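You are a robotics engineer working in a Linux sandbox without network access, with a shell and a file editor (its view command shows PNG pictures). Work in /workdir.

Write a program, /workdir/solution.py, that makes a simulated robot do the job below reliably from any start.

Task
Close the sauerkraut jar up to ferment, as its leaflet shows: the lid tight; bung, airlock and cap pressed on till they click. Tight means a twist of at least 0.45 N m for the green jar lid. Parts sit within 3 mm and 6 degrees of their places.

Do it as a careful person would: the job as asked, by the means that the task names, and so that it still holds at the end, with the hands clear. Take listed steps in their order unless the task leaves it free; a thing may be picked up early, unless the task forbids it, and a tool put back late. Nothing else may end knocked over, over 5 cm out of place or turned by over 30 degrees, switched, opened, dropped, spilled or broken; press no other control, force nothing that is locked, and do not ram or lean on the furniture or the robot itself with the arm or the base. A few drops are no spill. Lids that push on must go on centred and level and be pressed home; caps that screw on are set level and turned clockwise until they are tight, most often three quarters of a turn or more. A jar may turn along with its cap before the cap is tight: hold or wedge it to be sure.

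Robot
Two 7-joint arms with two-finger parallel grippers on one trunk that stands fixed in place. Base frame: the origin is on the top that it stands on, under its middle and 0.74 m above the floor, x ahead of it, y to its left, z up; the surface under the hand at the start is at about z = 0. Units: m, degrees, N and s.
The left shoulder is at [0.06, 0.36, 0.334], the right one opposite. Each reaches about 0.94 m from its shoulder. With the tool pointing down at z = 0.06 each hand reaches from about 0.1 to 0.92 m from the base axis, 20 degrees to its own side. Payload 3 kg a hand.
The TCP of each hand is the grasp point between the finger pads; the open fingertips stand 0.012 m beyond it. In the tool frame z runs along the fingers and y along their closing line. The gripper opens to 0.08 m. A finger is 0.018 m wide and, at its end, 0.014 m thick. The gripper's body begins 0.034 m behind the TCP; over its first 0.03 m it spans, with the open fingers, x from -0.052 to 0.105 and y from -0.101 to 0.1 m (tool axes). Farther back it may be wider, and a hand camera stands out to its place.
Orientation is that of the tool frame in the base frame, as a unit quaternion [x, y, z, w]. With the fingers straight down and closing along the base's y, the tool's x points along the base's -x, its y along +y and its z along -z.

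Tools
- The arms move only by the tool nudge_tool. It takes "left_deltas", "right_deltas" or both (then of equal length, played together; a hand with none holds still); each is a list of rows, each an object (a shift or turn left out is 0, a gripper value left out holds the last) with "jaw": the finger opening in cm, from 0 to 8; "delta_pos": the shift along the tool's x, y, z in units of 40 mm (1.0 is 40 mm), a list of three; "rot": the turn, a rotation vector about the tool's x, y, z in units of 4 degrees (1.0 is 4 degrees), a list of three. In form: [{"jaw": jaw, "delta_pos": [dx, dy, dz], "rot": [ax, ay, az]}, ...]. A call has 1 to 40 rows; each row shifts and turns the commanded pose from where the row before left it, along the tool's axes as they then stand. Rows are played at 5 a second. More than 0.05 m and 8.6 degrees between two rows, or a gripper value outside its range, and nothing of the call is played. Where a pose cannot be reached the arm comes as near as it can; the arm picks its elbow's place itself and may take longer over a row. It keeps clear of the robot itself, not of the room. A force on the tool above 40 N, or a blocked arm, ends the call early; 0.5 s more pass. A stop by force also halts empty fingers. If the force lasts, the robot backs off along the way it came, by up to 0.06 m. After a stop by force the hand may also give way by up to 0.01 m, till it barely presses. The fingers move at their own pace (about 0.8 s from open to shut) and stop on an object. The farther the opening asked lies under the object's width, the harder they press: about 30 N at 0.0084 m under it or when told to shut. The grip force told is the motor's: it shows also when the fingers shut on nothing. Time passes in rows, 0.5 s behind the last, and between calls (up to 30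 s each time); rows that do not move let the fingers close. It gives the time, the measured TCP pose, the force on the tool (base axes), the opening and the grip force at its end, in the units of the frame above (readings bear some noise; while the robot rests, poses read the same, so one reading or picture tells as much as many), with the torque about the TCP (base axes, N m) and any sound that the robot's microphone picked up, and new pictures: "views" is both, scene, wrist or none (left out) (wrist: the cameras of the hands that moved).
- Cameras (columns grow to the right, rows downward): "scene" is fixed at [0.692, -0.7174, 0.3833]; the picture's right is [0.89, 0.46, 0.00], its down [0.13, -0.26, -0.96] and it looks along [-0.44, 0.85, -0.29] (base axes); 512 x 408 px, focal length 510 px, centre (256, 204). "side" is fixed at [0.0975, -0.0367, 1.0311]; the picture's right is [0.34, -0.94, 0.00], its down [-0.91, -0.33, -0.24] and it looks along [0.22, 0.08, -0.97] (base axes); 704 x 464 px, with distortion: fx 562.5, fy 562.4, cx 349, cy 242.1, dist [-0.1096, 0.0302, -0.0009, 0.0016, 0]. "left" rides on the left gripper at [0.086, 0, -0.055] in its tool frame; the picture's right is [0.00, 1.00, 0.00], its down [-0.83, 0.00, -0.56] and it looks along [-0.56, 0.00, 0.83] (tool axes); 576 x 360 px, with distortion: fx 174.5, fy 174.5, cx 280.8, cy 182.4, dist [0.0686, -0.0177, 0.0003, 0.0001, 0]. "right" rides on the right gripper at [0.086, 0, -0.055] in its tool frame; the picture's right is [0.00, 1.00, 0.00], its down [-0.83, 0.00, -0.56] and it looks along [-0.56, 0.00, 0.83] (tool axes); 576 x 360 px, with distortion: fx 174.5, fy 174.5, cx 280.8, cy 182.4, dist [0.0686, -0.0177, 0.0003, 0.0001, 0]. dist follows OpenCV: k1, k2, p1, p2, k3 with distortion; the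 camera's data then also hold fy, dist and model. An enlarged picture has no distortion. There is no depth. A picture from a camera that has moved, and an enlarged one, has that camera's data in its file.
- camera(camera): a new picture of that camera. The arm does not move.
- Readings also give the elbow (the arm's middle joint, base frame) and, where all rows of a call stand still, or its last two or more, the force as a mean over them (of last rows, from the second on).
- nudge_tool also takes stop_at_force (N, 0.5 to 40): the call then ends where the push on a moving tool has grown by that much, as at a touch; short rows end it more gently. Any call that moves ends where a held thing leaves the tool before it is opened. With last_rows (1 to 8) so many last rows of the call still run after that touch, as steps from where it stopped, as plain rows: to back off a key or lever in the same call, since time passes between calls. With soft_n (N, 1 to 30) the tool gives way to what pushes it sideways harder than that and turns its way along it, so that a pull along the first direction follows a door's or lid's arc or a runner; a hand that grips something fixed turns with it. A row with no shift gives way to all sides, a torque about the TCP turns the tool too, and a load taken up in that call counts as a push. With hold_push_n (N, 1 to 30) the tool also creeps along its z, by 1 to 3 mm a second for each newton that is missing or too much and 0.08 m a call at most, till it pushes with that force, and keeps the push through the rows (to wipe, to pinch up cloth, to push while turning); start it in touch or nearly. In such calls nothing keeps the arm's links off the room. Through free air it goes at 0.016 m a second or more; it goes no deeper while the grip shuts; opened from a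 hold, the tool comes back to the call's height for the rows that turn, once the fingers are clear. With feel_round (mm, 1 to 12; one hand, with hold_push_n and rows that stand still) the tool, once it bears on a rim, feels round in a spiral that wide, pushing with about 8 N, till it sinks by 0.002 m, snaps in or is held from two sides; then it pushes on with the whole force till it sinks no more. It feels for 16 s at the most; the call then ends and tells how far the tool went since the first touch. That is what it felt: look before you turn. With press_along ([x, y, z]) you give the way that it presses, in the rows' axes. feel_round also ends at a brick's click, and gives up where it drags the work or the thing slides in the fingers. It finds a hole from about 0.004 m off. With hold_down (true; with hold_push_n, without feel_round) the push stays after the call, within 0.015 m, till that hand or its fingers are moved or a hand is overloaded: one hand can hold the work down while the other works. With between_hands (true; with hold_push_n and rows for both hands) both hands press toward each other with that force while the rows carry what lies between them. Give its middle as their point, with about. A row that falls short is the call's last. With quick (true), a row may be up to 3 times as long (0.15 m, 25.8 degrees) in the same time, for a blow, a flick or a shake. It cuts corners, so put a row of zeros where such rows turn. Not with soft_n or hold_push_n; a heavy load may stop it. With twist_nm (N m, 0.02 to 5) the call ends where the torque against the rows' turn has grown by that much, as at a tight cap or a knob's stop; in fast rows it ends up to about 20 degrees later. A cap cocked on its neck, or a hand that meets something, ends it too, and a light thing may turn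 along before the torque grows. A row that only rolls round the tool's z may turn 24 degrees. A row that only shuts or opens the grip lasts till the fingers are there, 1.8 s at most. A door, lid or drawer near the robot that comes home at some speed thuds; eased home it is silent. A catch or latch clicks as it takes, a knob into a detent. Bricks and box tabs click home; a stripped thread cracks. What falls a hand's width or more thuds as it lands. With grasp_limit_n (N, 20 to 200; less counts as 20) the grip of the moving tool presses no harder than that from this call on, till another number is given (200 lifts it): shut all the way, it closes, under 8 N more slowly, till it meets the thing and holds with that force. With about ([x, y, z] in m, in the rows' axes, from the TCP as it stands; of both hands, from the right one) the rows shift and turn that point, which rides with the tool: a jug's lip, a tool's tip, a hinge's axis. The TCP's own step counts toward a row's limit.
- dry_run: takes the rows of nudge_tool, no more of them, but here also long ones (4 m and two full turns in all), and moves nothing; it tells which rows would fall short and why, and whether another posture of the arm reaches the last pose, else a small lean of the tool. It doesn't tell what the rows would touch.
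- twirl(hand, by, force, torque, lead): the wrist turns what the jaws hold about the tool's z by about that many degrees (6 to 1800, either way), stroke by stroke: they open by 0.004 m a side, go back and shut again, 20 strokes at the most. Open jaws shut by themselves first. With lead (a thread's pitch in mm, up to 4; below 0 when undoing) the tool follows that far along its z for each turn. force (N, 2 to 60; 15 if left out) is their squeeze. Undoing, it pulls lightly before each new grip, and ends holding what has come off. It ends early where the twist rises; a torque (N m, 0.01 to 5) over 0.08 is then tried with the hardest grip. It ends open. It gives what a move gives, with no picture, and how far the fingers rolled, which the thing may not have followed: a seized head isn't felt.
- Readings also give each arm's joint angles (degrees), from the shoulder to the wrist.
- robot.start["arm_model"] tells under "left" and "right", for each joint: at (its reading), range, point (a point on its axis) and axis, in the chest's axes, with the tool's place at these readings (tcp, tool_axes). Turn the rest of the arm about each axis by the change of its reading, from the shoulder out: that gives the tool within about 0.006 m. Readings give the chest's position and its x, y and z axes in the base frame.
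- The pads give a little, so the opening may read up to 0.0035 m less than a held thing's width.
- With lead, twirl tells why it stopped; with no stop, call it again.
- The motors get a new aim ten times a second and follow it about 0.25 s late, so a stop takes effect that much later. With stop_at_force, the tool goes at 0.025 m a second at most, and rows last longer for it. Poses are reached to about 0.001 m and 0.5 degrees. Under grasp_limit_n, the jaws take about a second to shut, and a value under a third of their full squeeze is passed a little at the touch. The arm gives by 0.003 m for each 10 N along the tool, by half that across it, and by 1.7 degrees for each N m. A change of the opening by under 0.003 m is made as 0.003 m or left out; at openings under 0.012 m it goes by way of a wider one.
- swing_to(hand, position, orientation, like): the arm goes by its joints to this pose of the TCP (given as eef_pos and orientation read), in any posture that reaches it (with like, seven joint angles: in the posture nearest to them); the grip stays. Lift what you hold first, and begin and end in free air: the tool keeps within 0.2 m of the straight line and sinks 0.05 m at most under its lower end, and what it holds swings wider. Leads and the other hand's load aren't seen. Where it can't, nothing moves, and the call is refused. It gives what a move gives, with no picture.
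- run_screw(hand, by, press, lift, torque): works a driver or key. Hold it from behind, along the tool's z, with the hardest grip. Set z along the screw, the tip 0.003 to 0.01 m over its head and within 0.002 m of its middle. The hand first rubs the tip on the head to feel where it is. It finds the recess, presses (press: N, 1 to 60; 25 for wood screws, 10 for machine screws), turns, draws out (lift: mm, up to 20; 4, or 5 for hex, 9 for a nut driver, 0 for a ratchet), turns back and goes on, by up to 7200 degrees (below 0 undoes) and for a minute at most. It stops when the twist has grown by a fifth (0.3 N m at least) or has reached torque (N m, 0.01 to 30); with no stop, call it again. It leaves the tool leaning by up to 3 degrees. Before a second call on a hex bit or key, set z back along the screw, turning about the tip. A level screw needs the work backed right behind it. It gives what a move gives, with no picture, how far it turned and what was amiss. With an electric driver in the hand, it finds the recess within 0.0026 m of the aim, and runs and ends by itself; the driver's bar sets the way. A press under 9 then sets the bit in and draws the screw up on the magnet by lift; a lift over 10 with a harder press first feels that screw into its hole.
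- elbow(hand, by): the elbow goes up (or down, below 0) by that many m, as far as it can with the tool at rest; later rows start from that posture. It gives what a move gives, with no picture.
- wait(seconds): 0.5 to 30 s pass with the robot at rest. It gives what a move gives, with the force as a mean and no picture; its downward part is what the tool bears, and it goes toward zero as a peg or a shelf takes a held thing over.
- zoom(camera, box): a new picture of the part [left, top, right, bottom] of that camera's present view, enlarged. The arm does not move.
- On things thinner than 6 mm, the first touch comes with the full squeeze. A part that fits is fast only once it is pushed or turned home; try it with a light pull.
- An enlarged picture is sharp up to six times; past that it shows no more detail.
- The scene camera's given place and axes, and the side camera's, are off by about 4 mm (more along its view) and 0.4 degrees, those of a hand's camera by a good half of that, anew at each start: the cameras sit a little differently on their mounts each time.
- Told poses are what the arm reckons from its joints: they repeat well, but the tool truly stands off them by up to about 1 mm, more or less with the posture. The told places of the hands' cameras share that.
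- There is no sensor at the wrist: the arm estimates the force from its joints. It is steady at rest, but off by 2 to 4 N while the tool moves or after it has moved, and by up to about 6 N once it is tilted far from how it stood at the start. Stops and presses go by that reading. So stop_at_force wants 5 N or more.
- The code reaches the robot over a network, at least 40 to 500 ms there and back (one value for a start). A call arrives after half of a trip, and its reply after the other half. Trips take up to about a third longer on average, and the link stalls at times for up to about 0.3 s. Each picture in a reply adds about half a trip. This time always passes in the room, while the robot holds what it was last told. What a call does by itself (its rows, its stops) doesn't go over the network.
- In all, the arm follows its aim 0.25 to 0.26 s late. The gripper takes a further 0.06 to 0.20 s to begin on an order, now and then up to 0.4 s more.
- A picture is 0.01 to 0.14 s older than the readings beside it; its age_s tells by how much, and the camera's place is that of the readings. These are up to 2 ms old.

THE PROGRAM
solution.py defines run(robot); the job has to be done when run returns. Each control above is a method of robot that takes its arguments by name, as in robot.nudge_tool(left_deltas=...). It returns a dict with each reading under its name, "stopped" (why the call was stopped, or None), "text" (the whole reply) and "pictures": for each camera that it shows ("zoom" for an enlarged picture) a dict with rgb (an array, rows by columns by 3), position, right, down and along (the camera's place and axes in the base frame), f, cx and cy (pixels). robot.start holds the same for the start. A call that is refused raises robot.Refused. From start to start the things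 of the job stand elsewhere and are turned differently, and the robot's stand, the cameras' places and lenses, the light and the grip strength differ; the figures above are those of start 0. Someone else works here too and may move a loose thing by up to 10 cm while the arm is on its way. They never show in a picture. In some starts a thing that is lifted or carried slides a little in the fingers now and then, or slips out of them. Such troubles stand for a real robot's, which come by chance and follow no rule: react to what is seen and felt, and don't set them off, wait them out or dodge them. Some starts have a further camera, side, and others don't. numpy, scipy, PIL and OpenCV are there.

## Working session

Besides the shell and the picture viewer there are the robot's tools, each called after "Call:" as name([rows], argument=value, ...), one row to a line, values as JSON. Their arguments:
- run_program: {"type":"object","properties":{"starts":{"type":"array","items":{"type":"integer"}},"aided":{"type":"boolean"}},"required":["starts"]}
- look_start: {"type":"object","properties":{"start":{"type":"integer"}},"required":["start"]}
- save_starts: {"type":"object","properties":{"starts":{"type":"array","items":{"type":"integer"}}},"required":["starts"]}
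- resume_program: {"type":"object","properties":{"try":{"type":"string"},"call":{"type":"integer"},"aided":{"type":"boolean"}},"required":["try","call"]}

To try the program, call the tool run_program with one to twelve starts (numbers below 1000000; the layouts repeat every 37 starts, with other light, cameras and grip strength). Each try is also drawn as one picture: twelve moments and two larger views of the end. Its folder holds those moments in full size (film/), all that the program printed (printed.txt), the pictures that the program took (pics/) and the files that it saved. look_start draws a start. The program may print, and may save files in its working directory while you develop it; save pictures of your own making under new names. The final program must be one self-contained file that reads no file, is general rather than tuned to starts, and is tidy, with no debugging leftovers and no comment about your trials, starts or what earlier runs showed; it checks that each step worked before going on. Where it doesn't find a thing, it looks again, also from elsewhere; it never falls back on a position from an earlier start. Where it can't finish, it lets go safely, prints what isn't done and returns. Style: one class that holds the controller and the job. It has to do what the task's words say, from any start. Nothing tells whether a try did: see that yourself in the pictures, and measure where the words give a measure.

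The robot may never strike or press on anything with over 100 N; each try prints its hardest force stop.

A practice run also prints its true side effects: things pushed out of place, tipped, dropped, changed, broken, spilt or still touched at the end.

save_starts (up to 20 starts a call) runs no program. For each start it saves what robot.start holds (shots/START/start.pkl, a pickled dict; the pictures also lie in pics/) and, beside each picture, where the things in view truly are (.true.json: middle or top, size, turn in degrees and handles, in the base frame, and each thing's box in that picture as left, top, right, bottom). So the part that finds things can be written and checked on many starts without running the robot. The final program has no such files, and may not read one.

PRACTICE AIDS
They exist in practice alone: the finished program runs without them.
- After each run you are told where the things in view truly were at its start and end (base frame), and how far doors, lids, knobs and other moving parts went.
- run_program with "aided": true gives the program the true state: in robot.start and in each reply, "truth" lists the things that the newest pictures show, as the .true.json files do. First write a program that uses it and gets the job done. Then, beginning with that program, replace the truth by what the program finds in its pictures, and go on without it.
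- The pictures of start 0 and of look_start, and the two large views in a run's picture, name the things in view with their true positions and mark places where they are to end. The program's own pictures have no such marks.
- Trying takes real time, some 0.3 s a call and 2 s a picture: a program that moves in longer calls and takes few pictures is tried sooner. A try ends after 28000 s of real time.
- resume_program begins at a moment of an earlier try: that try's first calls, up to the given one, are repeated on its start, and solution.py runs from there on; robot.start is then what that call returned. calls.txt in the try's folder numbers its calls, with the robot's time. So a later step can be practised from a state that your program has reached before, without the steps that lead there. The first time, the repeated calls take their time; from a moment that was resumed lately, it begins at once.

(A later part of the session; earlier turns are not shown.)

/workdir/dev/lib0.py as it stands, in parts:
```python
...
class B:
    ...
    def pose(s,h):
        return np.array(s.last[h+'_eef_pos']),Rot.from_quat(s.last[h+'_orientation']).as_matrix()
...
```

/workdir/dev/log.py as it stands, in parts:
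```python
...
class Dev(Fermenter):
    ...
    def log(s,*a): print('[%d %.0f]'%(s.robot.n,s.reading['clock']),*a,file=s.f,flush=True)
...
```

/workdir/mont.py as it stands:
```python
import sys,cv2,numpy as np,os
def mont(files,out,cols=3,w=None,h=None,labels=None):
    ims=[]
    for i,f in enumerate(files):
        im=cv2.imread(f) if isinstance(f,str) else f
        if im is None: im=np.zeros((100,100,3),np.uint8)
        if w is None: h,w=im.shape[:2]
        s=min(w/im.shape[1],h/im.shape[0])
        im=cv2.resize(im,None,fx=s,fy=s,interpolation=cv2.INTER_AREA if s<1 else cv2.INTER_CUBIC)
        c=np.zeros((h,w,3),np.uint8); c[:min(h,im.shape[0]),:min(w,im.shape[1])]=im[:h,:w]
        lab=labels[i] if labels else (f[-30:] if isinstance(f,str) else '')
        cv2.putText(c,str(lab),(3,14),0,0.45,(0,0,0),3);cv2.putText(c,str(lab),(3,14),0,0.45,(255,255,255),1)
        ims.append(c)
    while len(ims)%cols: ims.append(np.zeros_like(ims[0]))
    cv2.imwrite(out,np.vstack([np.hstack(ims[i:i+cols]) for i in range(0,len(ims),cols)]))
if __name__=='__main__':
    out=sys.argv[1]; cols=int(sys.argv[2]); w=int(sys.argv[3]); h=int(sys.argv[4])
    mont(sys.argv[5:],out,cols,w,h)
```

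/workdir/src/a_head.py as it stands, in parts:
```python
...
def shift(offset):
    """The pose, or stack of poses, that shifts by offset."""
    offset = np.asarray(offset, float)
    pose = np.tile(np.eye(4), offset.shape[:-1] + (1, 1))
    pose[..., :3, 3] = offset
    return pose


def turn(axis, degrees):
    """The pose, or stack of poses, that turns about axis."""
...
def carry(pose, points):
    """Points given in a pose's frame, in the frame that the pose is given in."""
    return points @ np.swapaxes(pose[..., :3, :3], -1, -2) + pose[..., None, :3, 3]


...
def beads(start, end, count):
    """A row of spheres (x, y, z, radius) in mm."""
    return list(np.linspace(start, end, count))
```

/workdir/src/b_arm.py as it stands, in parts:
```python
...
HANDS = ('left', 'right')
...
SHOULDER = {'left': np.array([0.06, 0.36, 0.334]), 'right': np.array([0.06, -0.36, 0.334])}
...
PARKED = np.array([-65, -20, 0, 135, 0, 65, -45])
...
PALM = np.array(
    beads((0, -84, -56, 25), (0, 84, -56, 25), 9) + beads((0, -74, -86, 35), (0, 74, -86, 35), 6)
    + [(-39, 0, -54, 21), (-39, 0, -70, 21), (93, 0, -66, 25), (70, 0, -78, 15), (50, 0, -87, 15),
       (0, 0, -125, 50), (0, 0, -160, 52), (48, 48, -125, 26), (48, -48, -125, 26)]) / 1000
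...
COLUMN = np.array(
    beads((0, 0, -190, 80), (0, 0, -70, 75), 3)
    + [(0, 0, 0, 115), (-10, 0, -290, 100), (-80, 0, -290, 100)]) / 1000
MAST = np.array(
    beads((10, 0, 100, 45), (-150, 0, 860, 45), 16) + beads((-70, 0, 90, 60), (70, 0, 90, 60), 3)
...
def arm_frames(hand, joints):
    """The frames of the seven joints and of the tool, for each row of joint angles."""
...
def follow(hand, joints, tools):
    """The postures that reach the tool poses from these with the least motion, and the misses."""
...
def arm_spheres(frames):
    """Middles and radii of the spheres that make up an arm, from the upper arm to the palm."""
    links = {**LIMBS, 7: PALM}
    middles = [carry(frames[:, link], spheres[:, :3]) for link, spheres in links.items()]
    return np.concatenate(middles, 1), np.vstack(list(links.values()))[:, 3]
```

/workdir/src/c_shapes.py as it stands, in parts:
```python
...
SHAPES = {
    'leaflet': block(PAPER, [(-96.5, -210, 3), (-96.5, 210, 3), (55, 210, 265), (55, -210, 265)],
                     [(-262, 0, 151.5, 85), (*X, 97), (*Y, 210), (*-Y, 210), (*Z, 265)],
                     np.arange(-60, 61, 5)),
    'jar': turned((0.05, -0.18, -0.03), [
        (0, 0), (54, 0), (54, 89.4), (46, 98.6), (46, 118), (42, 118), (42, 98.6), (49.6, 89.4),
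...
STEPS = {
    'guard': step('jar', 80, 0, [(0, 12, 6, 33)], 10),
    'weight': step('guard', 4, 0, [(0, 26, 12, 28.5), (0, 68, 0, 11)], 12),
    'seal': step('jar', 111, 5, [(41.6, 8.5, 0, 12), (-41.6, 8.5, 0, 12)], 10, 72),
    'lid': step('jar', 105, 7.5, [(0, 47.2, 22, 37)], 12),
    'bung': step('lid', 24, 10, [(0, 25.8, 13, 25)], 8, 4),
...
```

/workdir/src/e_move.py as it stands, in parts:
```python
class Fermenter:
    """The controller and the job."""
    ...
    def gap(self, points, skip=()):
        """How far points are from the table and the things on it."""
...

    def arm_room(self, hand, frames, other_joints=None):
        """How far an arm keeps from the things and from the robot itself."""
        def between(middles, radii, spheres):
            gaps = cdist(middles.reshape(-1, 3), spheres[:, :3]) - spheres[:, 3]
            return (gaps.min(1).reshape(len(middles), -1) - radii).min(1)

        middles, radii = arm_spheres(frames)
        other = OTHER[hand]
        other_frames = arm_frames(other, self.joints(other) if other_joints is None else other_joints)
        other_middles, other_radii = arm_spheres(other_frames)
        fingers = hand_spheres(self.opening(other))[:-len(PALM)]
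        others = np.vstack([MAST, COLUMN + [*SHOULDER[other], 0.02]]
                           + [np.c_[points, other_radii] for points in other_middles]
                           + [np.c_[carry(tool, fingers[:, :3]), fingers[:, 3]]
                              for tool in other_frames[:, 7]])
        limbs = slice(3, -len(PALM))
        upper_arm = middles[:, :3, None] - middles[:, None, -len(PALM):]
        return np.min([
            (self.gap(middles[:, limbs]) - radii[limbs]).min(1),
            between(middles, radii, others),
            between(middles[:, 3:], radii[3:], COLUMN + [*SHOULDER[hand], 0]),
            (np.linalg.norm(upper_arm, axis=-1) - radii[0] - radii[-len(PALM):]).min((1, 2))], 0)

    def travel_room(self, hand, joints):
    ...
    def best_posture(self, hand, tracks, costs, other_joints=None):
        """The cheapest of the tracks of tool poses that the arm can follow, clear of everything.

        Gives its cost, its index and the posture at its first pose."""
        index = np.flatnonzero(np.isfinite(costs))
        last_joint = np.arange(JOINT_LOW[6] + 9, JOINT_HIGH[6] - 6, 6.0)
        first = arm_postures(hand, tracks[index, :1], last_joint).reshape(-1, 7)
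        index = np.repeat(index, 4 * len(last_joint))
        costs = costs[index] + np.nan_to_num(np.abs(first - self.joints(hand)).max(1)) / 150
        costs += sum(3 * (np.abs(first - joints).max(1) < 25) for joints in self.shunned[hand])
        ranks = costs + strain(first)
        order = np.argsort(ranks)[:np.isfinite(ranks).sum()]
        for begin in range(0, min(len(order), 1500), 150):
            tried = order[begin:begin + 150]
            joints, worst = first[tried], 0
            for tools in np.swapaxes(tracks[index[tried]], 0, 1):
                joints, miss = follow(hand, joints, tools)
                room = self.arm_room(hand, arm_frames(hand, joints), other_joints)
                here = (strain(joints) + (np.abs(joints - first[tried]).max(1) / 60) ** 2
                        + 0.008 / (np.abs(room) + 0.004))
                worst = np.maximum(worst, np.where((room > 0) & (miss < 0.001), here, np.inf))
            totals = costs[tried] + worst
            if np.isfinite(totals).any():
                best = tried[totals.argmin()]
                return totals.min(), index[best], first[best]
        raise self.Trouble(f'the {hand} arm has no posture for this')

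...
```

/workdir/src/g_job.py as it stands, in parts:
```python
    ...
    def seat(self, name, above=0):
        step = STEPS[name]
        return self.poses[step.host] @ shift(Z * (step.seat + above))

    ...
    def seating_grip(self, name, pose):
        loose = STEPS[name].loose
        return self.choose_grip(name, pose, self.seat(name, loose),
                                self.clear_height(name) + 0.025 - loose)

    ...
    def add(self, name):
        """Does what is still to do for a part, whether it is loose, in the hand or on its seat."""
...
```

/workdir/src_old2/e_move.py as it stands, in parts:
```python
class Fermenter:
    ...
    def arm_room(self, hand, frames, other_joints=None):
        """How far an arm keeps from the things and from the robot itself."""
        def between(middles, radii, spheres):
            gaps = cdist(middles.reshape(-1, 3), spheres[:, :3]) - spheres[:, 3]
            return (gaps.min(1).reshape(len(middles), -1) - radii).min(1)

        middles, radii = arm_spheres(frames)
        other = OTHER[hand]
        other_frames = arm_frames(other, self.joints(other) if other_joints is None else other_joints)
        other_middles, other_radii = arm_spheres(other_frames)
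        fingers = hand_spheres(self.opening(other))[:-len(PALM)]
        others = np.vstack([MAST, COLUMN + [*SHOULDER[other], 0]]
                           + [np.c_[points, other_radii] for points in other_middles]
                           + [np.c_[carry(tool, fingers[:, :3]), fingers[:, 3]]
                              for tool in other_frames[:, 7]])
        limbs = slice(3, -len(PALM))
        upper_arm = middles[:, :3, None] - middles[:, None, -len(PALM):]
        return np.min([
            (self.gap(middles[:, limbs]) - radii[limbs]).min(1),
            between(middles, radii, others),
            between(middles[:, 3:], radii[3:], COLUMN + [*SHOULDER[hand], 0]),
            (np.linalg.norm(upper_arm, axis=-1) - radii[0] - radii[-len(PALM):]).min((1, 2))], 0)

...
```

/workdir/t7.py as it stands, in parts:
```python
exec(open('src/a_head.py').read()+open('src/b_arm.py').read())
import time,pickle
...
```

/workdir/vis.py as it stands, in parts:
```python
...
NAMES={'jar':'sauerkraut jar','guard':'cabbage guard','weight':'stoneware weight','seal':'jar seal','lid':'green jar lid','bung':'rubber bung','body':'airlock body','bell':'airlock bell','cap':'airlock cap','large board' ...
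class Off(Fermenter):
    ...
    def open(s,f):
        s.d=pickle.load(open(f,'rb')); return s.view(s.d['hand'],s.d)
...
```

```bash
cd /workdir; cat > /tmp/t.py <<'E'
exec(open('vis.py').read())
import re
def gaps(hand,q):
    fr=arm_frames(hand,np.array(q)); m,r=arm_spheres(fr); m=m[0][3:]; r=r[3:]
    B=carry(fr[0,1],np.array([[0,0,.075],[0,0,-.075]]))
    S=np.vstack([COLUMN+[*SHOULDER[hand],0],np.c_[B,[.06,.06]]])
    g=cdist(m,S[:,:3])-S[:,3]-r[:,None]; return np.int32(g.min(0)*1000),g.argmin(0)+3
acc=[]
for f in glob.glob('runs/0[2-5]*/swings.txt'):
    for l in open(f):
        h=l.split()[1]; q=np.array(re.findall(r'\[([^\]]*)\]',l)[1].split(),float); acc.append((*gaps(h,q),h,q))
for k in (0,1,6,7):
    print('accepted, closest',k); last=None
    for p,i,h,q in sorted(acc,key=lambda a:a[0][k])[:7]: print(' ',p[k],i[k],h,q)
print('refused')
seen=set()
for f in glob.glob('runs/046*4/log.txt'):
    for l in open(f):
        if 'refused swing' in l:
            h=l.split()[4]; q=np.array(re.findall(r'\[([^\]]*)\]',l)[1].split(),float)
            if tuple(q) not in seen: seen.add(tuple(q)); print(' ',*gaps(h,q),h,q)
E
python /tmp/t.py; sed -n '1,40p' runs/046_start4/swings.txt | awk '$1>=36 && $1<=66' | sed 's/\] \[.*/]/'
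```

```text
accepted, closest 0
  64 13 right [ 74.4  13.    0.5 153.1 143.5 -22.8 -35.4]
  66 28 right [  70.5    8.1  -71.1  160.8 -155.4  -18.5  -24.7]
  68 35 left [ 73.6   1.9   0.  165.5 125.2 -15.4 -51.8]
  70 30 left [ 10.4   3.5 -19.9 162.1  -2.8  74.4  -2.4]
  77 20 left [ -20.8   -0.1   30.8  157.7  -10.9   98.5 -155.4]
  78 28 left [ -80.7   44.3   90.6  165.2  -50.4   82.6 -147.9]
  79 21 left [ -73.1   32.1   88.4  161.6  -43.8   86.4 -156.9]
accepted, closest 1
  53 30 left [ 10.4   3.5 -19.9 162.1  -2.8  74.4  -2.4]
  57 35 left [ 73.6   1.9   0.  165.5 125.2 -15.4 -51.8]
  67 30 left [ 25.8  -2.8  -6.4 164.    6.7  63.3   3.5]
  70 22 right [ 74.4  13.    0.5 153.1 143.5 -22.8 -35.4]
  73 29 right [  70.5    8.1  -71.1  160.8 -155.4  -18.5  -24.7]
  74 28 left [ -20.8   -0.1   30.8  157.7  -10.9   98.5 -155.4]
  79 28 left [  19.1  -40.3  -42.5  170.1  -19.2   79.5 -157.7]
accepted, closest 6
  37 10 left [  88.6  -46.2  -82.6  170.1  -50.    70.2 -142.5]
  38 10 left [  87.5  -46.7  -81.7  170.1  -49.9   70.7 -142.4]
  38 10 left [  88.5  -46.3  -82.4  170.   -49.8   70.5 -142.6]
  39 10 left [  86.1  -46.5  -80.3  170.   -48.9   71.  -143.1]
  41 10 left [  83.8  -45.4  -77.8  169.7  -46.7   70.9 -144.5]
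  43 10 left [  81.8  -45.3  -76.   169.4  -45.2   71.5 -145. ]
  44 8 right [-70.1  13.9  81.  161.4 -41.4  20.8 -85.1]
accepted, closest 7
  23 11 right [  70.5    8.1  -71.1  160.8 -155.4  -18.5  -24.7]
  27 8 right [  47.3   -0.8  -48.9  162.9 -100.8    9.5  -72.2]
  47 8 right [ 64.8   3.5 -51.2 158.8 -97.    0.5 -39.7]
  63 10 left [ -80.7   44.3   90.6  165.2  -50.4   82.6 -147.9]
  77 10 left [-58.   32.1  88.7 162.7 -61.6  44.8 -75. ]
  80 8 left [ 73.6   1.9   0.  165.5 125.2 -15.4 -51.8]
  80 9 right [  33.4   -9.5  -35.9  164.5  -47.7   36.6 -118.1]
refused
  [ 79  82 102  57 105 162  39 181] [28 28 10 10 28 28 10  6] left [  89.8  -51.5  -85.5  169.7  -53.9   74.  -140. ]
  [ 80  82 102  55 107 163  38 180] [28 28 10 10 28 28 10  6] left [  89.2  -48.9  -84.   169.9  -51.9   72.1 -141.2]
  [ 80  82 103  62 106 162  44 184] [28 28 10 10 28 28 10  6] left [  81.3  -78.1  -94.9  168.8  -65.    89.7 -116. ]
  [ 91  87 101  63 126 182  45 185] [28 28 28 10 28 28 10  6] left [  76.4  -69.   -85.6  168.5  -56.7   85.7 -123.7]
  [ 80  83 105  65 101 147  46 186] [28 28 28 10 21 21 10  6] left [  99.7  -76.6  -90.4  168.3  -71.   101.6 -146. ]
  [ 94  88 102  67 120 168  49 186] [28 28 28 10 21 21 10  6] left [  92.6  -68.2  -81.6  167.9  -62.5   96.6 -150.1]
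  [ 79  82 104  59 106 163 183  42] [28 28 28 10 28 28  6 10] left [ -88.8   54.2   93.6  169.2  -55.9   77.  -140. ]
  [ 77  81 104  75 103 162 192  56] [28 28 28 10 28 28  6 10] left [ -83.4   47.6   91.6  166.5  -52.2   80.7 -145.3]
  [ 49  56  63  55  68 126 153  91] [21 28 28 28 21 21 28 28] left [ -29.8    8.5   39.   158.1  -15.6   99.7 -152.2]
  [ 27  41  56  54  43 100 154  86] [21 28 28 28 21 21 28 28] left [ -37.7   17.3   45.9  158.4  -20.6  101.2 -148.7]
  [ 52  58  65  55  72 130 152  92] [21 28 28 28 21 21 28 28] left [ -28.1    7.3   37.3  158.   -15.    99.7 -152.5]
  [116 118 111  68 131 183 188  50] [13 22 10 10 13 13  6 10] left [-65.   37.8  93.2 167.6 -70.8  39.8 -62. ]
  [130 134 130  82 143 199 199  68] [13 22 10  6 13 13  6 10] left [-60.3  34.   90.2 164.3 -64.7  43.1 -70.7]
  [317 287 244 144 346 368 194 201] [10 10  6  4 30 30  3  4] right [ 57.8  -4.9  11.  143.6  80.5  28.9 -41.5]
38 left [  52.3  -34.   -42.4  166.3  -17.3   73.2 -155.7]
39 left [  70.7  -42.6  -63.4  167.9  -35.4   73.6 -147.9]
40 left [  76.1  -44.6  -69.7  168.7  -40.6   73.  -146.2]
41 left [  82.5  -47.3  -77.   169.3  -46.6   73.  -143.8]
42 left [  84.5  -47.4  -79.2  169.5  -48.1   72.3 -143.3]
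43 left [  86.8  -48.5  -81.6  169.7  -50.3   72.5 -142.2]
44 left [  88.   -49.   -82.9  169.8  -51.4   72.5 -141.6]
45 left [  88.7  -49.1  -83.6  169.9  -51.9   72.4 -141.2]
46 left [  89.2  -48.9  -83.9  169.8  -51.8   72.3 -141.3]
47 left [  46.1  -23.8  -24.6  162.9   -6.2   74.2 -170. ]
50 left [  63.6  -50.9  -59.6  165.8  -35.6   81.9 -143. ]
51 left [  68.6  -59.   -70.4  166.9  -44.7   83.9 -134.8]
52 left [  74.5  -67.4  -82.1  167.9  -54.1   86.  -126.2]
53 left [  45.9  -23.9  -24.4  162.9   -6.2   74.3 -170. ]
56 left [  63.6  -41.4  -46.1  164.7  -27.6   83.4 -162.2]
57 left [  81.1  -58.6  -67.7  166.6  -49.    92.3 -154.5]
58 left [  86.4  -62.9  -74.4  167.2  -55.4   94.  -152.6]
59 left [  46.   -23.9  -24.5  162.9   -6.3   74.3 -170. ]
62 left [  -9.8   -3.6   31.2  160.6  -20.8   81.4 -169. ]
63 left [ -65.1   16.8   86.6  158.1  -35.1   88.8 -167.8]
64 left [ -72.9   30.4   88.6  161.7  -42.7   85.5 -157.9]
65 left [ -80.9   43.2   91.   165.4  -49.8   81.7 -148.4]
66 left [ -50.8   34.4   71.2  154.4  -27.1   82.9 -151.1]
```

```bash
cd /workdir; python - <<'E'
def sub(f,a,b):
    s=open(f).read(); assert s.count(a)==1,(f,a,s.count(a)); open(f,'w').write(s.replace(a,b))
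sub('src/b_arm.py','''    beads((0, 0, -190, 80), (0, 0, -70, 75), 3)
    + [(0, 0, 0, 115), (-10, 0, -290, 100), (-80, 0, -290, 100)]) / 1000
''','''    beads((0, 0, -190, 135), (0, 0, -70, 105), 3)
    + [(0, 0, 0, 135), (-10, 0, -290, 120), (-80, 0, -290, 120)]) / 1000
BULGES, BULGE_RADIUS = np.outer([0.075, -0.075], Z), 0.125
''')
sub('src/e_move.py','''COLUMN + [*SHOULDER[other], 0.02]]''','''COLUMN + [*SHOULDER[other], 0]]''')
sub('src/e_move.py','''        upper_arm = middles[:, :3, None] - middles[:, None, -len(PALM):]
        return np.min([
            (self.gap(middles[:, limbs]) - radii[limbs]).min(1),
            between(middles, radii, others),
            between(middles[:, 3:], radii[3:], COLUMN + [*SHOULDER[hand], 0]),
            (np.linalg.norm(upper_arm, axis=-1) - radii[0] - radii[-len(PALM):]).min((1, 2))], 0)
''','''        shoulder = np.linalg.norm(carry(frames[:, 1], BULGES)[:, :, None] - middles[:, None, 7:], axis=-1)
        return np.min([
            (self.gap(middles[:, limbs]) - radii[limbs]).min(1),
            between(middles, radii, others),
            between(middles[:, 3:], radii[3:], COLUMN + [*SHOULDER[hand], 0]),
            (shoulder - BULGE_RADIUS - radii[7:]).min((1, 2))], 0)
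''')
E
cat > plan.py <<'E'
# offline grip planning on true places
from vis import *
import json
from multiprocessing import Pool
class Plan(Fermenter):
    def __init__(s):
        Fermenter.__init__(s,SimpleNamespace(start={'pictures':{}})); s.unseen_height=0; s.q={h:PARKED.astype(float) for h in HANDS}
    def joints(s,h): return s.q[h]
    def opening(s,h): return 0.08
    def tool(s,h): return arm_frames(h,s.q[h])[0,7]
def truth(n):
    T={}
    for p in glob.glob(f'shots/{n}/pics/*.true.json'):
        for t in json.load(open(p))['things']: T[t['name']]=t
    return T
def setup(n):
    T=truth(n); s=Plan()
    for k,v in NAMES.items():
        if v not in T: continue
        t=T[v]; c=np.array(t['centre'])
        if SHAPES[k].table is None: s.poses[k]=shift(c*[1,1,0])@turn(Z,t['yaw']+90)
        else: s.poses[k]=shift(c)@turn(Z,t['yaw']-90)@turn(Y,t['tilt'] if t['tilt']>45 else 0)@shift(-SHAPES[k].middle)
        if k in STEPS and t['tilt']<45: s.poses[k][2,3]=max(s.poses[k][2,3],0)
    s.stack=['jar']; return s,T
def one(n):
    s,T=setup(n); out=[]
    for k in STEPS:
        if k not in s.poses: s.poses[k]=s.seat(k); s.stack.append(k); continue
        if k in sys.argv[1].split(','):
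            g=s.seating_grip(k,s.poses[k])
            out.append('%s:%s'%(k[:3],'NONE' if not g else '%s%d %.0f%s'%(g.hand[0],round(np.degrees(np.arctan2(-g.pose[2,0],-g.pose[2,2]))),g.cost,'F' if abs(g.joints[4])>110 else '')))
        s.poses[k]=s.seat(k); s.stack.append(k)
    return '%2d '%n+' '.join('%-14s'%o for o in out)
if __name__=='__main__':
    os.environ['OMP_NUM_THREADS']='1'
    for l in Pool(2).imap(one,range(37)): print(l,flush=True)
E
time OMP_NUM_THREADS=1 OPENBLAS_NUM_THREADS=1 python plan.py guard,weight,seal,lid,bung,cap
```

```text
 0 gua:l0 12F     wei:r0 13      sea:l0 10      lid:l0 10      bun:r0 10      cap:r0 13F    
 1 gua:NONE       wei:r0 12      sea:l0 10      lid:l0 10      bun:r0 10      cap:l0 12     
 2 gua:l-45 14    wei:r0 12      sea:l0 10      lid:l-15 13    bun:r0 10      cap:l0 13     
 3 gua:l0 9       wei:r0 11      sea:l0 10      lid:l0 9       bun:l0 12      cap:r0 10     
 4 gua:l-45 14    wei:r0 11      sea:l0 10      lid:l0 9       bun:l0 14      cap:l0 12     
 5 gua:l-45 14    wei:r0 12      sea:l0 10      lid:l0 10      bun:r0 11      cap:r0 14F    
 6 gua:r0 14      wei:r0 12      sea:l0 9       lid:l0 10      bun:r0 10      cap:r0 13F    
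 7 gua:l30 14     wei:r0 13      sea:l0 10      lid:l0 9       bun:r0 10      cap:r0 13F    
 8 gua:l30 13     wei:r0 11      sea:l0 10      lid:l0 9       bun:r75 18     cap:r0 10     
 9 gua:l30 13     wei:l-30 14    sea:l0 10      lid:l0 9       bun:l0 10      cap:l0 12     
10 gua:r0 12      wei:l0 13F     sea:l0 10      lid:l0 10      bun:r0 10      cap:r0 13F    
11 gua:l0 12F     wei:r0 12      sea:l0 10      lid:l0 10      bun:l0 12      cap:l0 14     
12 gua:l30 13     wei:l-45 14    sea:l0 10      lid:l0 9       bun:r0 11      cap:r0 12     
13 gua:l-45 14    wei:l0 13F     sea:l0 10      lid:l0 9       bun:r45 16     cap:l0 13     
14 gua:l-45 14    wei:r0 14      sea:l0 10      lid:l0 10      bun:r0 10      cap:r0 11     
15 gua:r0 13      wei:l0 11      sea:l0 10      lid:l0 10      bun:r0 10      cap:r0 13F    
16 gua:l-60 15    wei:r0 12      sea:l0 10      lid:l0 9       bun:r0 11      cap:r0 11     
17 gua:l-45 14    wei:r0 13      sea:l0 10      lid:l0 9       bun:r0 10      cap:r0 11     
18 gua:NONE       wei:r0 13      sea:l0 13F     lid:l0 10      bun:l0 12      cap:l0 13     
19 gua:l45 14     wei:r0 11      sea:l0 9       lid:l0 9       bun:r0 10      cap:l0 13     
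20 gua:l0 13F     wei:r0 12      sea:l0 10      lid:l0 9       bun:r0 10      cap:r0 11     
21 gua:l30 14     wei:r0 12      sea:l0 10      lid:l0 10      bun:NONE       cap:r0 11     
22 gua:l45 14     wei:r0 12      sea:l0 10      lid:l0 9       bun:r0 10      cap:r0 13F    
23 gua:l45 15     wei:r0 12      sea:l0 10      lid:l0 9       bun:l0 12      cap:r0 11     
24 gua:l30 14     wei:l-45 14    sea:l0 10      lid:l0 10      bun:r0 10      cap:l0 12     
25 gua:l30 13     wei:l-45 14    sea:l0 10      lid:l0 9       bun:r0 11      cap:r0 10     
26 gua:l-45 14    wei:r0 12      sea:l0 10      lid:l0 9       bun:r0 9       cap:r0 13F    
27 gua:l0 10      wei:r0 12      sea:l0 10      lid:l0 10      bun:r0 10      cap:l0 13     
28 gua:l45 14     wei:r0 11      sea:l0 9       lid:r0 11      bun:r0 13F     cap:l-30 19   
29 gua:l0 12F     wei:l-45 14    sea:l0 10      lid:l0 9       bun:l0 11      cap:l0 12     
30 gua:l-45 14    wei:r0 12      sea:l0 10      lid:l0 10      bun:r0 10      cap:r0 12F    
31 gua:l-45 14    wei:r0 14      sea:l0 10      lid:l0 10      bun:l0 12      cap:r0 13     
32 gua:l-45 14    wei:r0 12      sea:l0 10      lid:l0 9       bun:r0 10      cap:l0 13     
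33 gua:l-60 14    wei:l-60 15    sea:l0 10      lid:l0 10      bun:r0 10      cap:r0 10     
34 gua:l-60 15    wei:l-60 15    sea:l0 10      lid:l-15 13    bun:r0 10      cap:r0 10     
35 gua:l30 13     wei:r0 12      sea:l0 10      lid:l0 11      bun:l0 11      cap:r0 13F    
36 gua:l-45 14    wei:r0 13      sea:l0 10      lid:l0 10      bun:r0 10      cap:r0 13F    
real	3m42.074s
user	6m36.073s
sys	0m29.043s
```

```bash
cd /workdir; python - <<'E'
def sub(f,a,b):
    s=open(f).read(); assert s.count(a)==1,(f,a,s.count(a)); open(f,'w').write(s.replace(a,b))
f='src/e_move.py'
sub(f,'''    def arm_room(self, hand, frames, other_joints=None):
        """How far an arm keeps from the things and from the robot itself."""''','''    def arm_room(self, hand, frames, other_joints=None, leeway=0):
        """How far an arm keeps from the things and from the robot itself.

        A swing has to keep well away from the arm's own column; straight moves have some leeway."""''')
sub(f,"COLUMN + [*SHOULDER[hand], 0]),","COLUMN + [*SHOULDER[hand], -leeway]),")
sub(f,"(shoulder - BULGE_RADIUS - radii[7:])","(shoulder - BULGE_RADIUS + leeway - radii[7:])")
sub(f,'''            for tools in np.swapaxes(tracks[index[tried]], 0, 1):
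                joints, miss = follow(hand, joints, tools)
                room = self.arm_room(hand, arm_frames(hand, joints), other_joints)
''','''            for tools, leeway in zip(np.swapaxes(tracks[index[tried]], 0, 1), (0, 0.03)):
                joints, miss = follow(hand, joints, tools)
                room = self.arm_room(hand, arm_frames(hand, joints), other_joints, leeway)
''')
E
sed -i 's/for l in Pool(2).imap(one,range(37))/for l in Pool(2).imap(one,map(int,sys.argv[2].split(",")) if sys.argv[2:] else range(37))/' plan.py
time OMP_NUM_THREADS=1 OPENBLAS_NUM_THREADS=1 python plan.py guard,weight 1,18,16,33,34,4,2,28,23,9
```

```text
 1 gua:l-60 15    wei:r0 12     
18 gua:l-60 15    wei:r0 13     
16 gua:l-45 14    wei:r0 12     
33 gua:l-45 14    wei:l-45 14   
34 gua:l-45 14    wei:l-45 14   
 4 gua:l-45 14    wei:r0 11     
 2 gua:l-45 14    wei:r0 12     
28 gua:l-45 14    wei:r0 11     
23 gua:l-60 14    wei:r0 12     
 9 gua:l30 13     wei:l-30 14   
real	0m15.849s
user	0m28.252s
sys	0m1.887s
```

```bash
cd /workdir; ls; cat mk.sh; wc -l src/*; cat src/a_head.py src/b_arm.py
```

```text
ba.pkl
ba.py
dev
fake.py
lg
m.png
m2.png
mk.sh
mkres.py
mksnap.py
mont.py
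ov.py
pics
pl.sh
plan.py
rec.py
runs
shots
show.py
solution.py
src
src_old1
src_old2
start0
t1.py
t10.py
t11.py
t12.py
t13.py
t14.py
t15.py
t16.py
t17.py
t18.py
t19.py
t2.py
t3.py
t4.py
t5.py
t6.py
t7.py
t8.py
t9.py
tr.py
vis.py
#!/bin/bash
# mk.sh [extra dev files]: builds solution.py
cd /workdir; cat src/[a-z]_*.py "$@" > solution.py; python -c "import ast;ast.parse(open('solution.py').read())"
   73 src/a_head.py
  120 src/b_arm.py
  141 src/c_shapes.py
  171 src/d_see.py
  286 src/e_move.py
  228 src/f_find.py
  440 src/g_job.py
 1459 total
"""Closes a sauerkraut jar up to ferment, in the order that its leaflet shows.

The things are found with the hand cameras, by fitting their known shapes to the edges in the
pictures. Grips and arm postures are chosen against a model of all that stands on the table.
Poses are 4 x 4 matrices in the base frame; a part's z axis points up when it is in its place.
Lengths are in metres, except in the tables of shapes (mm); angles are in degrees.
"""
from types import SimpleNamespace

import cv2
import numpy as np
from scipy.sparse.csgraph import dijkstra
from scipy.spatial import ConvexHull
from scipy.spatial.distance import cdist
from scipy.spatial.transform import Rotation

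X, Y, Z = np.eye(3)


def unit(vector):
    return vector / (np.linalg.norm(vector, axis=-1, keepdims=True) + 1e-12)


def shift(offset):
    """The pose, or stack of poses, that shifts by offset."""
    offset = np.asarray(offset, float)
    pose = np.tile(np.eye(4), offset.shape[:-1] + (1, 1))
    pose[..., :3, 3] = offset
    return pose


def turn(axis, degrees):
    """The pose, or stack of poses, that turns about axis."""
    vector = np.radians(np.asarray(degrees, float))[..., None] * axis
    pose = shift(np.zeros_like(vector))
    pose[..., :3, :3] = Rotation.from_rotvec(vector.reshape(-1, 3)).as_matrix().reshape(
        vector.shape + (3,))
    return pose


def turn_of(pose):
    """A pose's rotation vector in degrees."""
    return Rotation.from_matrix(pose[..., :3, :3]).as_rotvec(degrees=True)


def angle_between(first, second):
    return np.degrees(np.arccos(np.clip((unit(first) * unit(second)).sum(-1), -1, 1)))


def swivel(first, second):
    """The smallest turn that takes one direction to another."""
    return turn(unit(np.cross(first, second) + 1e-9 * X), angle_between(first, second))


def carry(pose, points):
    """Points given in a pose's frame, in the frame that the pose is given in."""
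    return points @ np.swapaxes(pose[..., :3, :3], -1, -2) + pose[..., None, :3, 3]


def local(pose, points):
    return (points - pose[:3, 3]) @ np.linalg.inv(pose[:3, :3]).T


def grid(*values):
    """All combinations of the values, as one flat array for each."""
    return [column.ravel() for column in np.meshgrid(*values, indexing='ij')]


def beads(start, end, count):
    """A row of spheres (x, y, z, radius) in mm."""
    return list(np.linspace(start, end, count))


# The arms.
HANDS = ('left', 'right')
OTHER = {'left': 'right', 'right': 'left'}
SHOULDER = {'left': np.array([0.06, 0.36, 0.334]), 'right': np.array([0.06, -0.36, 0.334])}
JOINT_SIGN = {'left': np.array([-1, 1, -1, -1, -1, -1, -1]),
              'right': np.array([1, 1, 1, -1, 1, -1, 1])}
JOINT_ZERO = np.array([0, 0, 0, 0, 0, 180, 0])
JOINT_LOW = np.array([-164, -99, -164, 6, -164, -33, -209])
JOINT_HIGH = np.array([164, 99, 164, 174, 164, 179, 119])
EASY_POSTURE = np.array([25, 0, 0, 130, 0, 55, -45])
EASY_RANGE = np.array([120, 90, 90, 150, 110, 110, 250])
PARKED = np.array([-65, -20, 0, 135, 0, 65, -45])
UPPER_ARM, FOREARM, ELBOW_OFFSET, WRIST_OFFSET, TOOL_LENGTH = 0.316, 0.384, 0.0825, 0.088, 0.207
LINKS = [shift(X * across) @ turn(X, twist) @ shift(Z * along) for across, twist, along in (
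    (0, 0, 0), (0, -90, 0), (0, 90, UPPER_ARM), (ELBOW_OFFSET, 90, 0),
    (-ELBOW_OFFSET, -90, FOREARM), (0, 90, 0), (WRIST_OFFSET, 90, 0))]
FLANGE = shift(Z * TOOL_LENGTH) @ turn(Z, 180)
POINTING_DOWN = turn(Y, 180)
CAMERA = shift([0.086, 0, -0.055]) @ turn(Y, -34.17) @ turn(Z, 90)

# The robot as spheres (x, y, z, radius). A finger is given from its pad's face.
FINGER = np.array(
    [(x, y, z, 2) for x in (-7, 0, 7) for y in (2, 12) for z in (10, 3, -4)]
    + [(0, 12, -14, 10), (0, 16, -26, 11)]) / 1000
PALM = np.array(
    beads((0, -84, -56, 25), (0, 84, -56, 25), 9) + beads((0, -74, -86, 35), (0, 74, -86, 35), 6)
    + [(-39, 0, -54, 21), (-39, 0, -70, 21), (93, 0, -66, 25), (70, 0, -78, 15), (50, 0, -87, 15),
       (0, 0, -125, 50), (0, 0, -160, 52), (48, 48, -125, 26), (48, -48, -125, 26)]) / 1000
LIMBS = {link: np.array(spheres) / 1000 for link, spheres in {
    2: beads((0, 0, -190, 70), (0, 0, -70, 70), 3) + [(82, 45, 0, 70), (82, -45, 0, 70)],
    4: beads((0, 0, -300, 72), (0, 0, -210, 72), 2) + beads((0, 65, -150, 50), (0, 75, -70, 45), 2)
    + [(0, 55, 0, 70)],
    5: [(0, 0, 0, 65), (88, 30, 0, 62), (88, -10, 0, 60)]}.items()}
COLUMN = np.array(
    beads((0, 0, -190, 135), (0, 0, -70, 105), 3)
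    + [(0, 0, 0, 135), (-10, 0, -290, 120), (-80, 0, -290, 120)]) / 1000
BULGES, BULGE_RADIUS = np.outer([0.075, -0.075], Z), 0.125
MAST = np.array(
    beads((10, 0, 100, 45), (-150, 0, 860, 45), 16) + beads((-70, 0, 90, 60), (70, 0, 90, 60), 3)
    + [(0, 0, 30, 60)]) / 1000
# Corners of a finger's dark pad, and the boxes of a finger and the palm that hide a camera's view.
PAD = [(9, 9.4, 9.1), (9, 8.8, -5.7), (-9, 8.2, -5.5), (9, 2, 9.1), (9, 2, -5.7), (-9, 2, -5.5)]
BLINDS = [((-10, 10), (-1.5, 15), (-6, 13)), ((-11.5, 11.5), (7, 28), (-22, -5)),
          ((-11.5, 11.5), (11, 28), (-40, -20)), ((-24, 24), (-50, 100), (-45, -33))]


def arm_frames(hand, joints):
    """The frames of the seven joints and of the tool, for each row of joint angles."""
    frame, frames = shift(SHOULDER[hand]), []
    for link, angle in zip(LINKS, (np.atleast_2d(joints) * JOINT_SIGN[hand] + JOINT_ZERO).T):
        frame = frame @ link @ turn(Z, angle)
        frames.append(frame)
    return np.stack(frames + [frame @ FLANGE], 1)


def arm_postures(hand, tools, last_joint):
    """The four postures that reach each tool pose with the last joint as given; else nan."""
    def dot(first, second):
        return (first * second).sum(-1, keepdims=True)

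    q7 = np.radians(last_joint * JOINT_SIGN[hand][6])[..., None]
    x7, y7, z7 = -tools[..., :3, 0], -tools[..., :3, 1], tools[..., :3, 2]
    x6 = np.cos(q7) * x7 - np.sin(q7) * y7
    span = SHOULDER[hand] - tools[..., :3, 3] + TOOL_LENGTH * z7 + WRIST_OFFSET * x6
    upper, fore = np.hypot(UPPER_ARM, ELBOW_OFFSET), np.hypot(FOREARM, ELBOW_OFFSET)
    postures = []
    with np.errstate(invalid='ignore', divide='ignore'):
        q4 = (np.arccos((upper ** 2 + fore ** 2 - dot(span, span)) / (2 * upper * fore)) - np.pi
              - np.arctan2(ELBOW_OFFSET, UPPER_ARM) - np.arctan2(ELBOW_OFFSET, FOREARM))
        across = ELBOW_OFFSET * (1 - np.cos(q4)) - UPPER_ARM * np.sin(q4)
        along = ELBOW_OFFSET * np.sin(q4) - UPPER_ARM * np.cos(q4) - FOREARM
        a, b = dot(span, x6), -dot(span, z7)
        for wrist in (1, -1):
            q6 = np.arctan2(a, b) + wrist * np.arccos(along / np.hypot(a, b))
            q6 = (q6 + 0.5) % (2 * np.pi) - 0.5
            z5, x5 = np.sin(q6) * x6 - np.cos(q6) * z7, np.cos(q6) * x6 + np.sin(q6) * z7
            x4 = (span - along * z5) / across
            z4 = np.cross(x4, z5)
            q5 = np.arctan2(-dot(x5, z4), dot(x5, x4))
            x3, z3 = np.cos(q4) * x4 - np.sin(q4) * z5, np.sin(q4) * x4 + np.cos(q4) * z5
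            for side in (1, -1):
                q1 = np.arctan2(side * z3[..., 1:2], side * z3[..., :1])
                q2 = side * np.arccos(np.clip(z3[..., 2:], -1, 1))
                q3 = np.arctan2(-side * z4[..., 2:], -side * x3[..., 2:])
                postures.append(np.concatenate(np.broadcast_arrays(q1, q2, q3, q4, q5, q6, q7), -1))
    return (np.degrees(np.stack(postures, -2)) - JOINT_ZERO) * JOINT_SIGN[hand]


def follow(hand, joints, tools):
    """The postures that reach the tool poses from these with the least motion, and the misses."""
    for _ in range(5):
        frames = arm_frames(hand, joints)
        axes = frames[:, :7, :3, 2] * JOINT_SIGN[hand][:, None]
        effects = np.dstack([np.cross(axes, frames[:, 7:, :3, 3] - frames[:, :7, :3, 3]), axes / 5])
        miss = np.c_[tools[:, :3, 3] - frames[:, 7, :3, 3],
                     np.radians(turn_of(tools @ np.linalg.inv(frames[:, 7]))) / 5]
        gram = np.swapaxes(effects, 1, 2) @ effects + 1e-4 * np.eye(6)
        joints = joints + np.degrees(effects @ np.linalg.solve(gram, miss[..., None]))[..., 0]
    return joints, np.linalg.norm(miss, axis=1)


def strain(joints):
    """What speaks against a posture: joints near their ends, or far from their easy angles."""
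    spare = np.minimum(joints - JOINT_LOW, JOINT_HIGH - joints)
    costs = (4 / np.maximum(spare, 1) + ((joints - EASY_POSTURE) / EASY_RANGE) ** 2).sum(-1)
    return np.where(spare.min(-1) > 3, costs, np.inf)


def hand_spheres(opening):
    finger = FINGER + [0, opening / 2, 0, 0]
    return np.vstack([finger, finger * [1, -1, 1, 1], PALM])


def arm_spheres(frames):
    """Middles and radii of the spheres that make up an arm, from the upper arm to the palm."""
    links = {**LIMBS, 7: PALM}
    middles = [carry(frames[:, link], spheres[:, :3]) for link, spheres in links.items()]
    return np.concatenate(middles, 1), np.vstack(list(links.values()))[:, 3]
```

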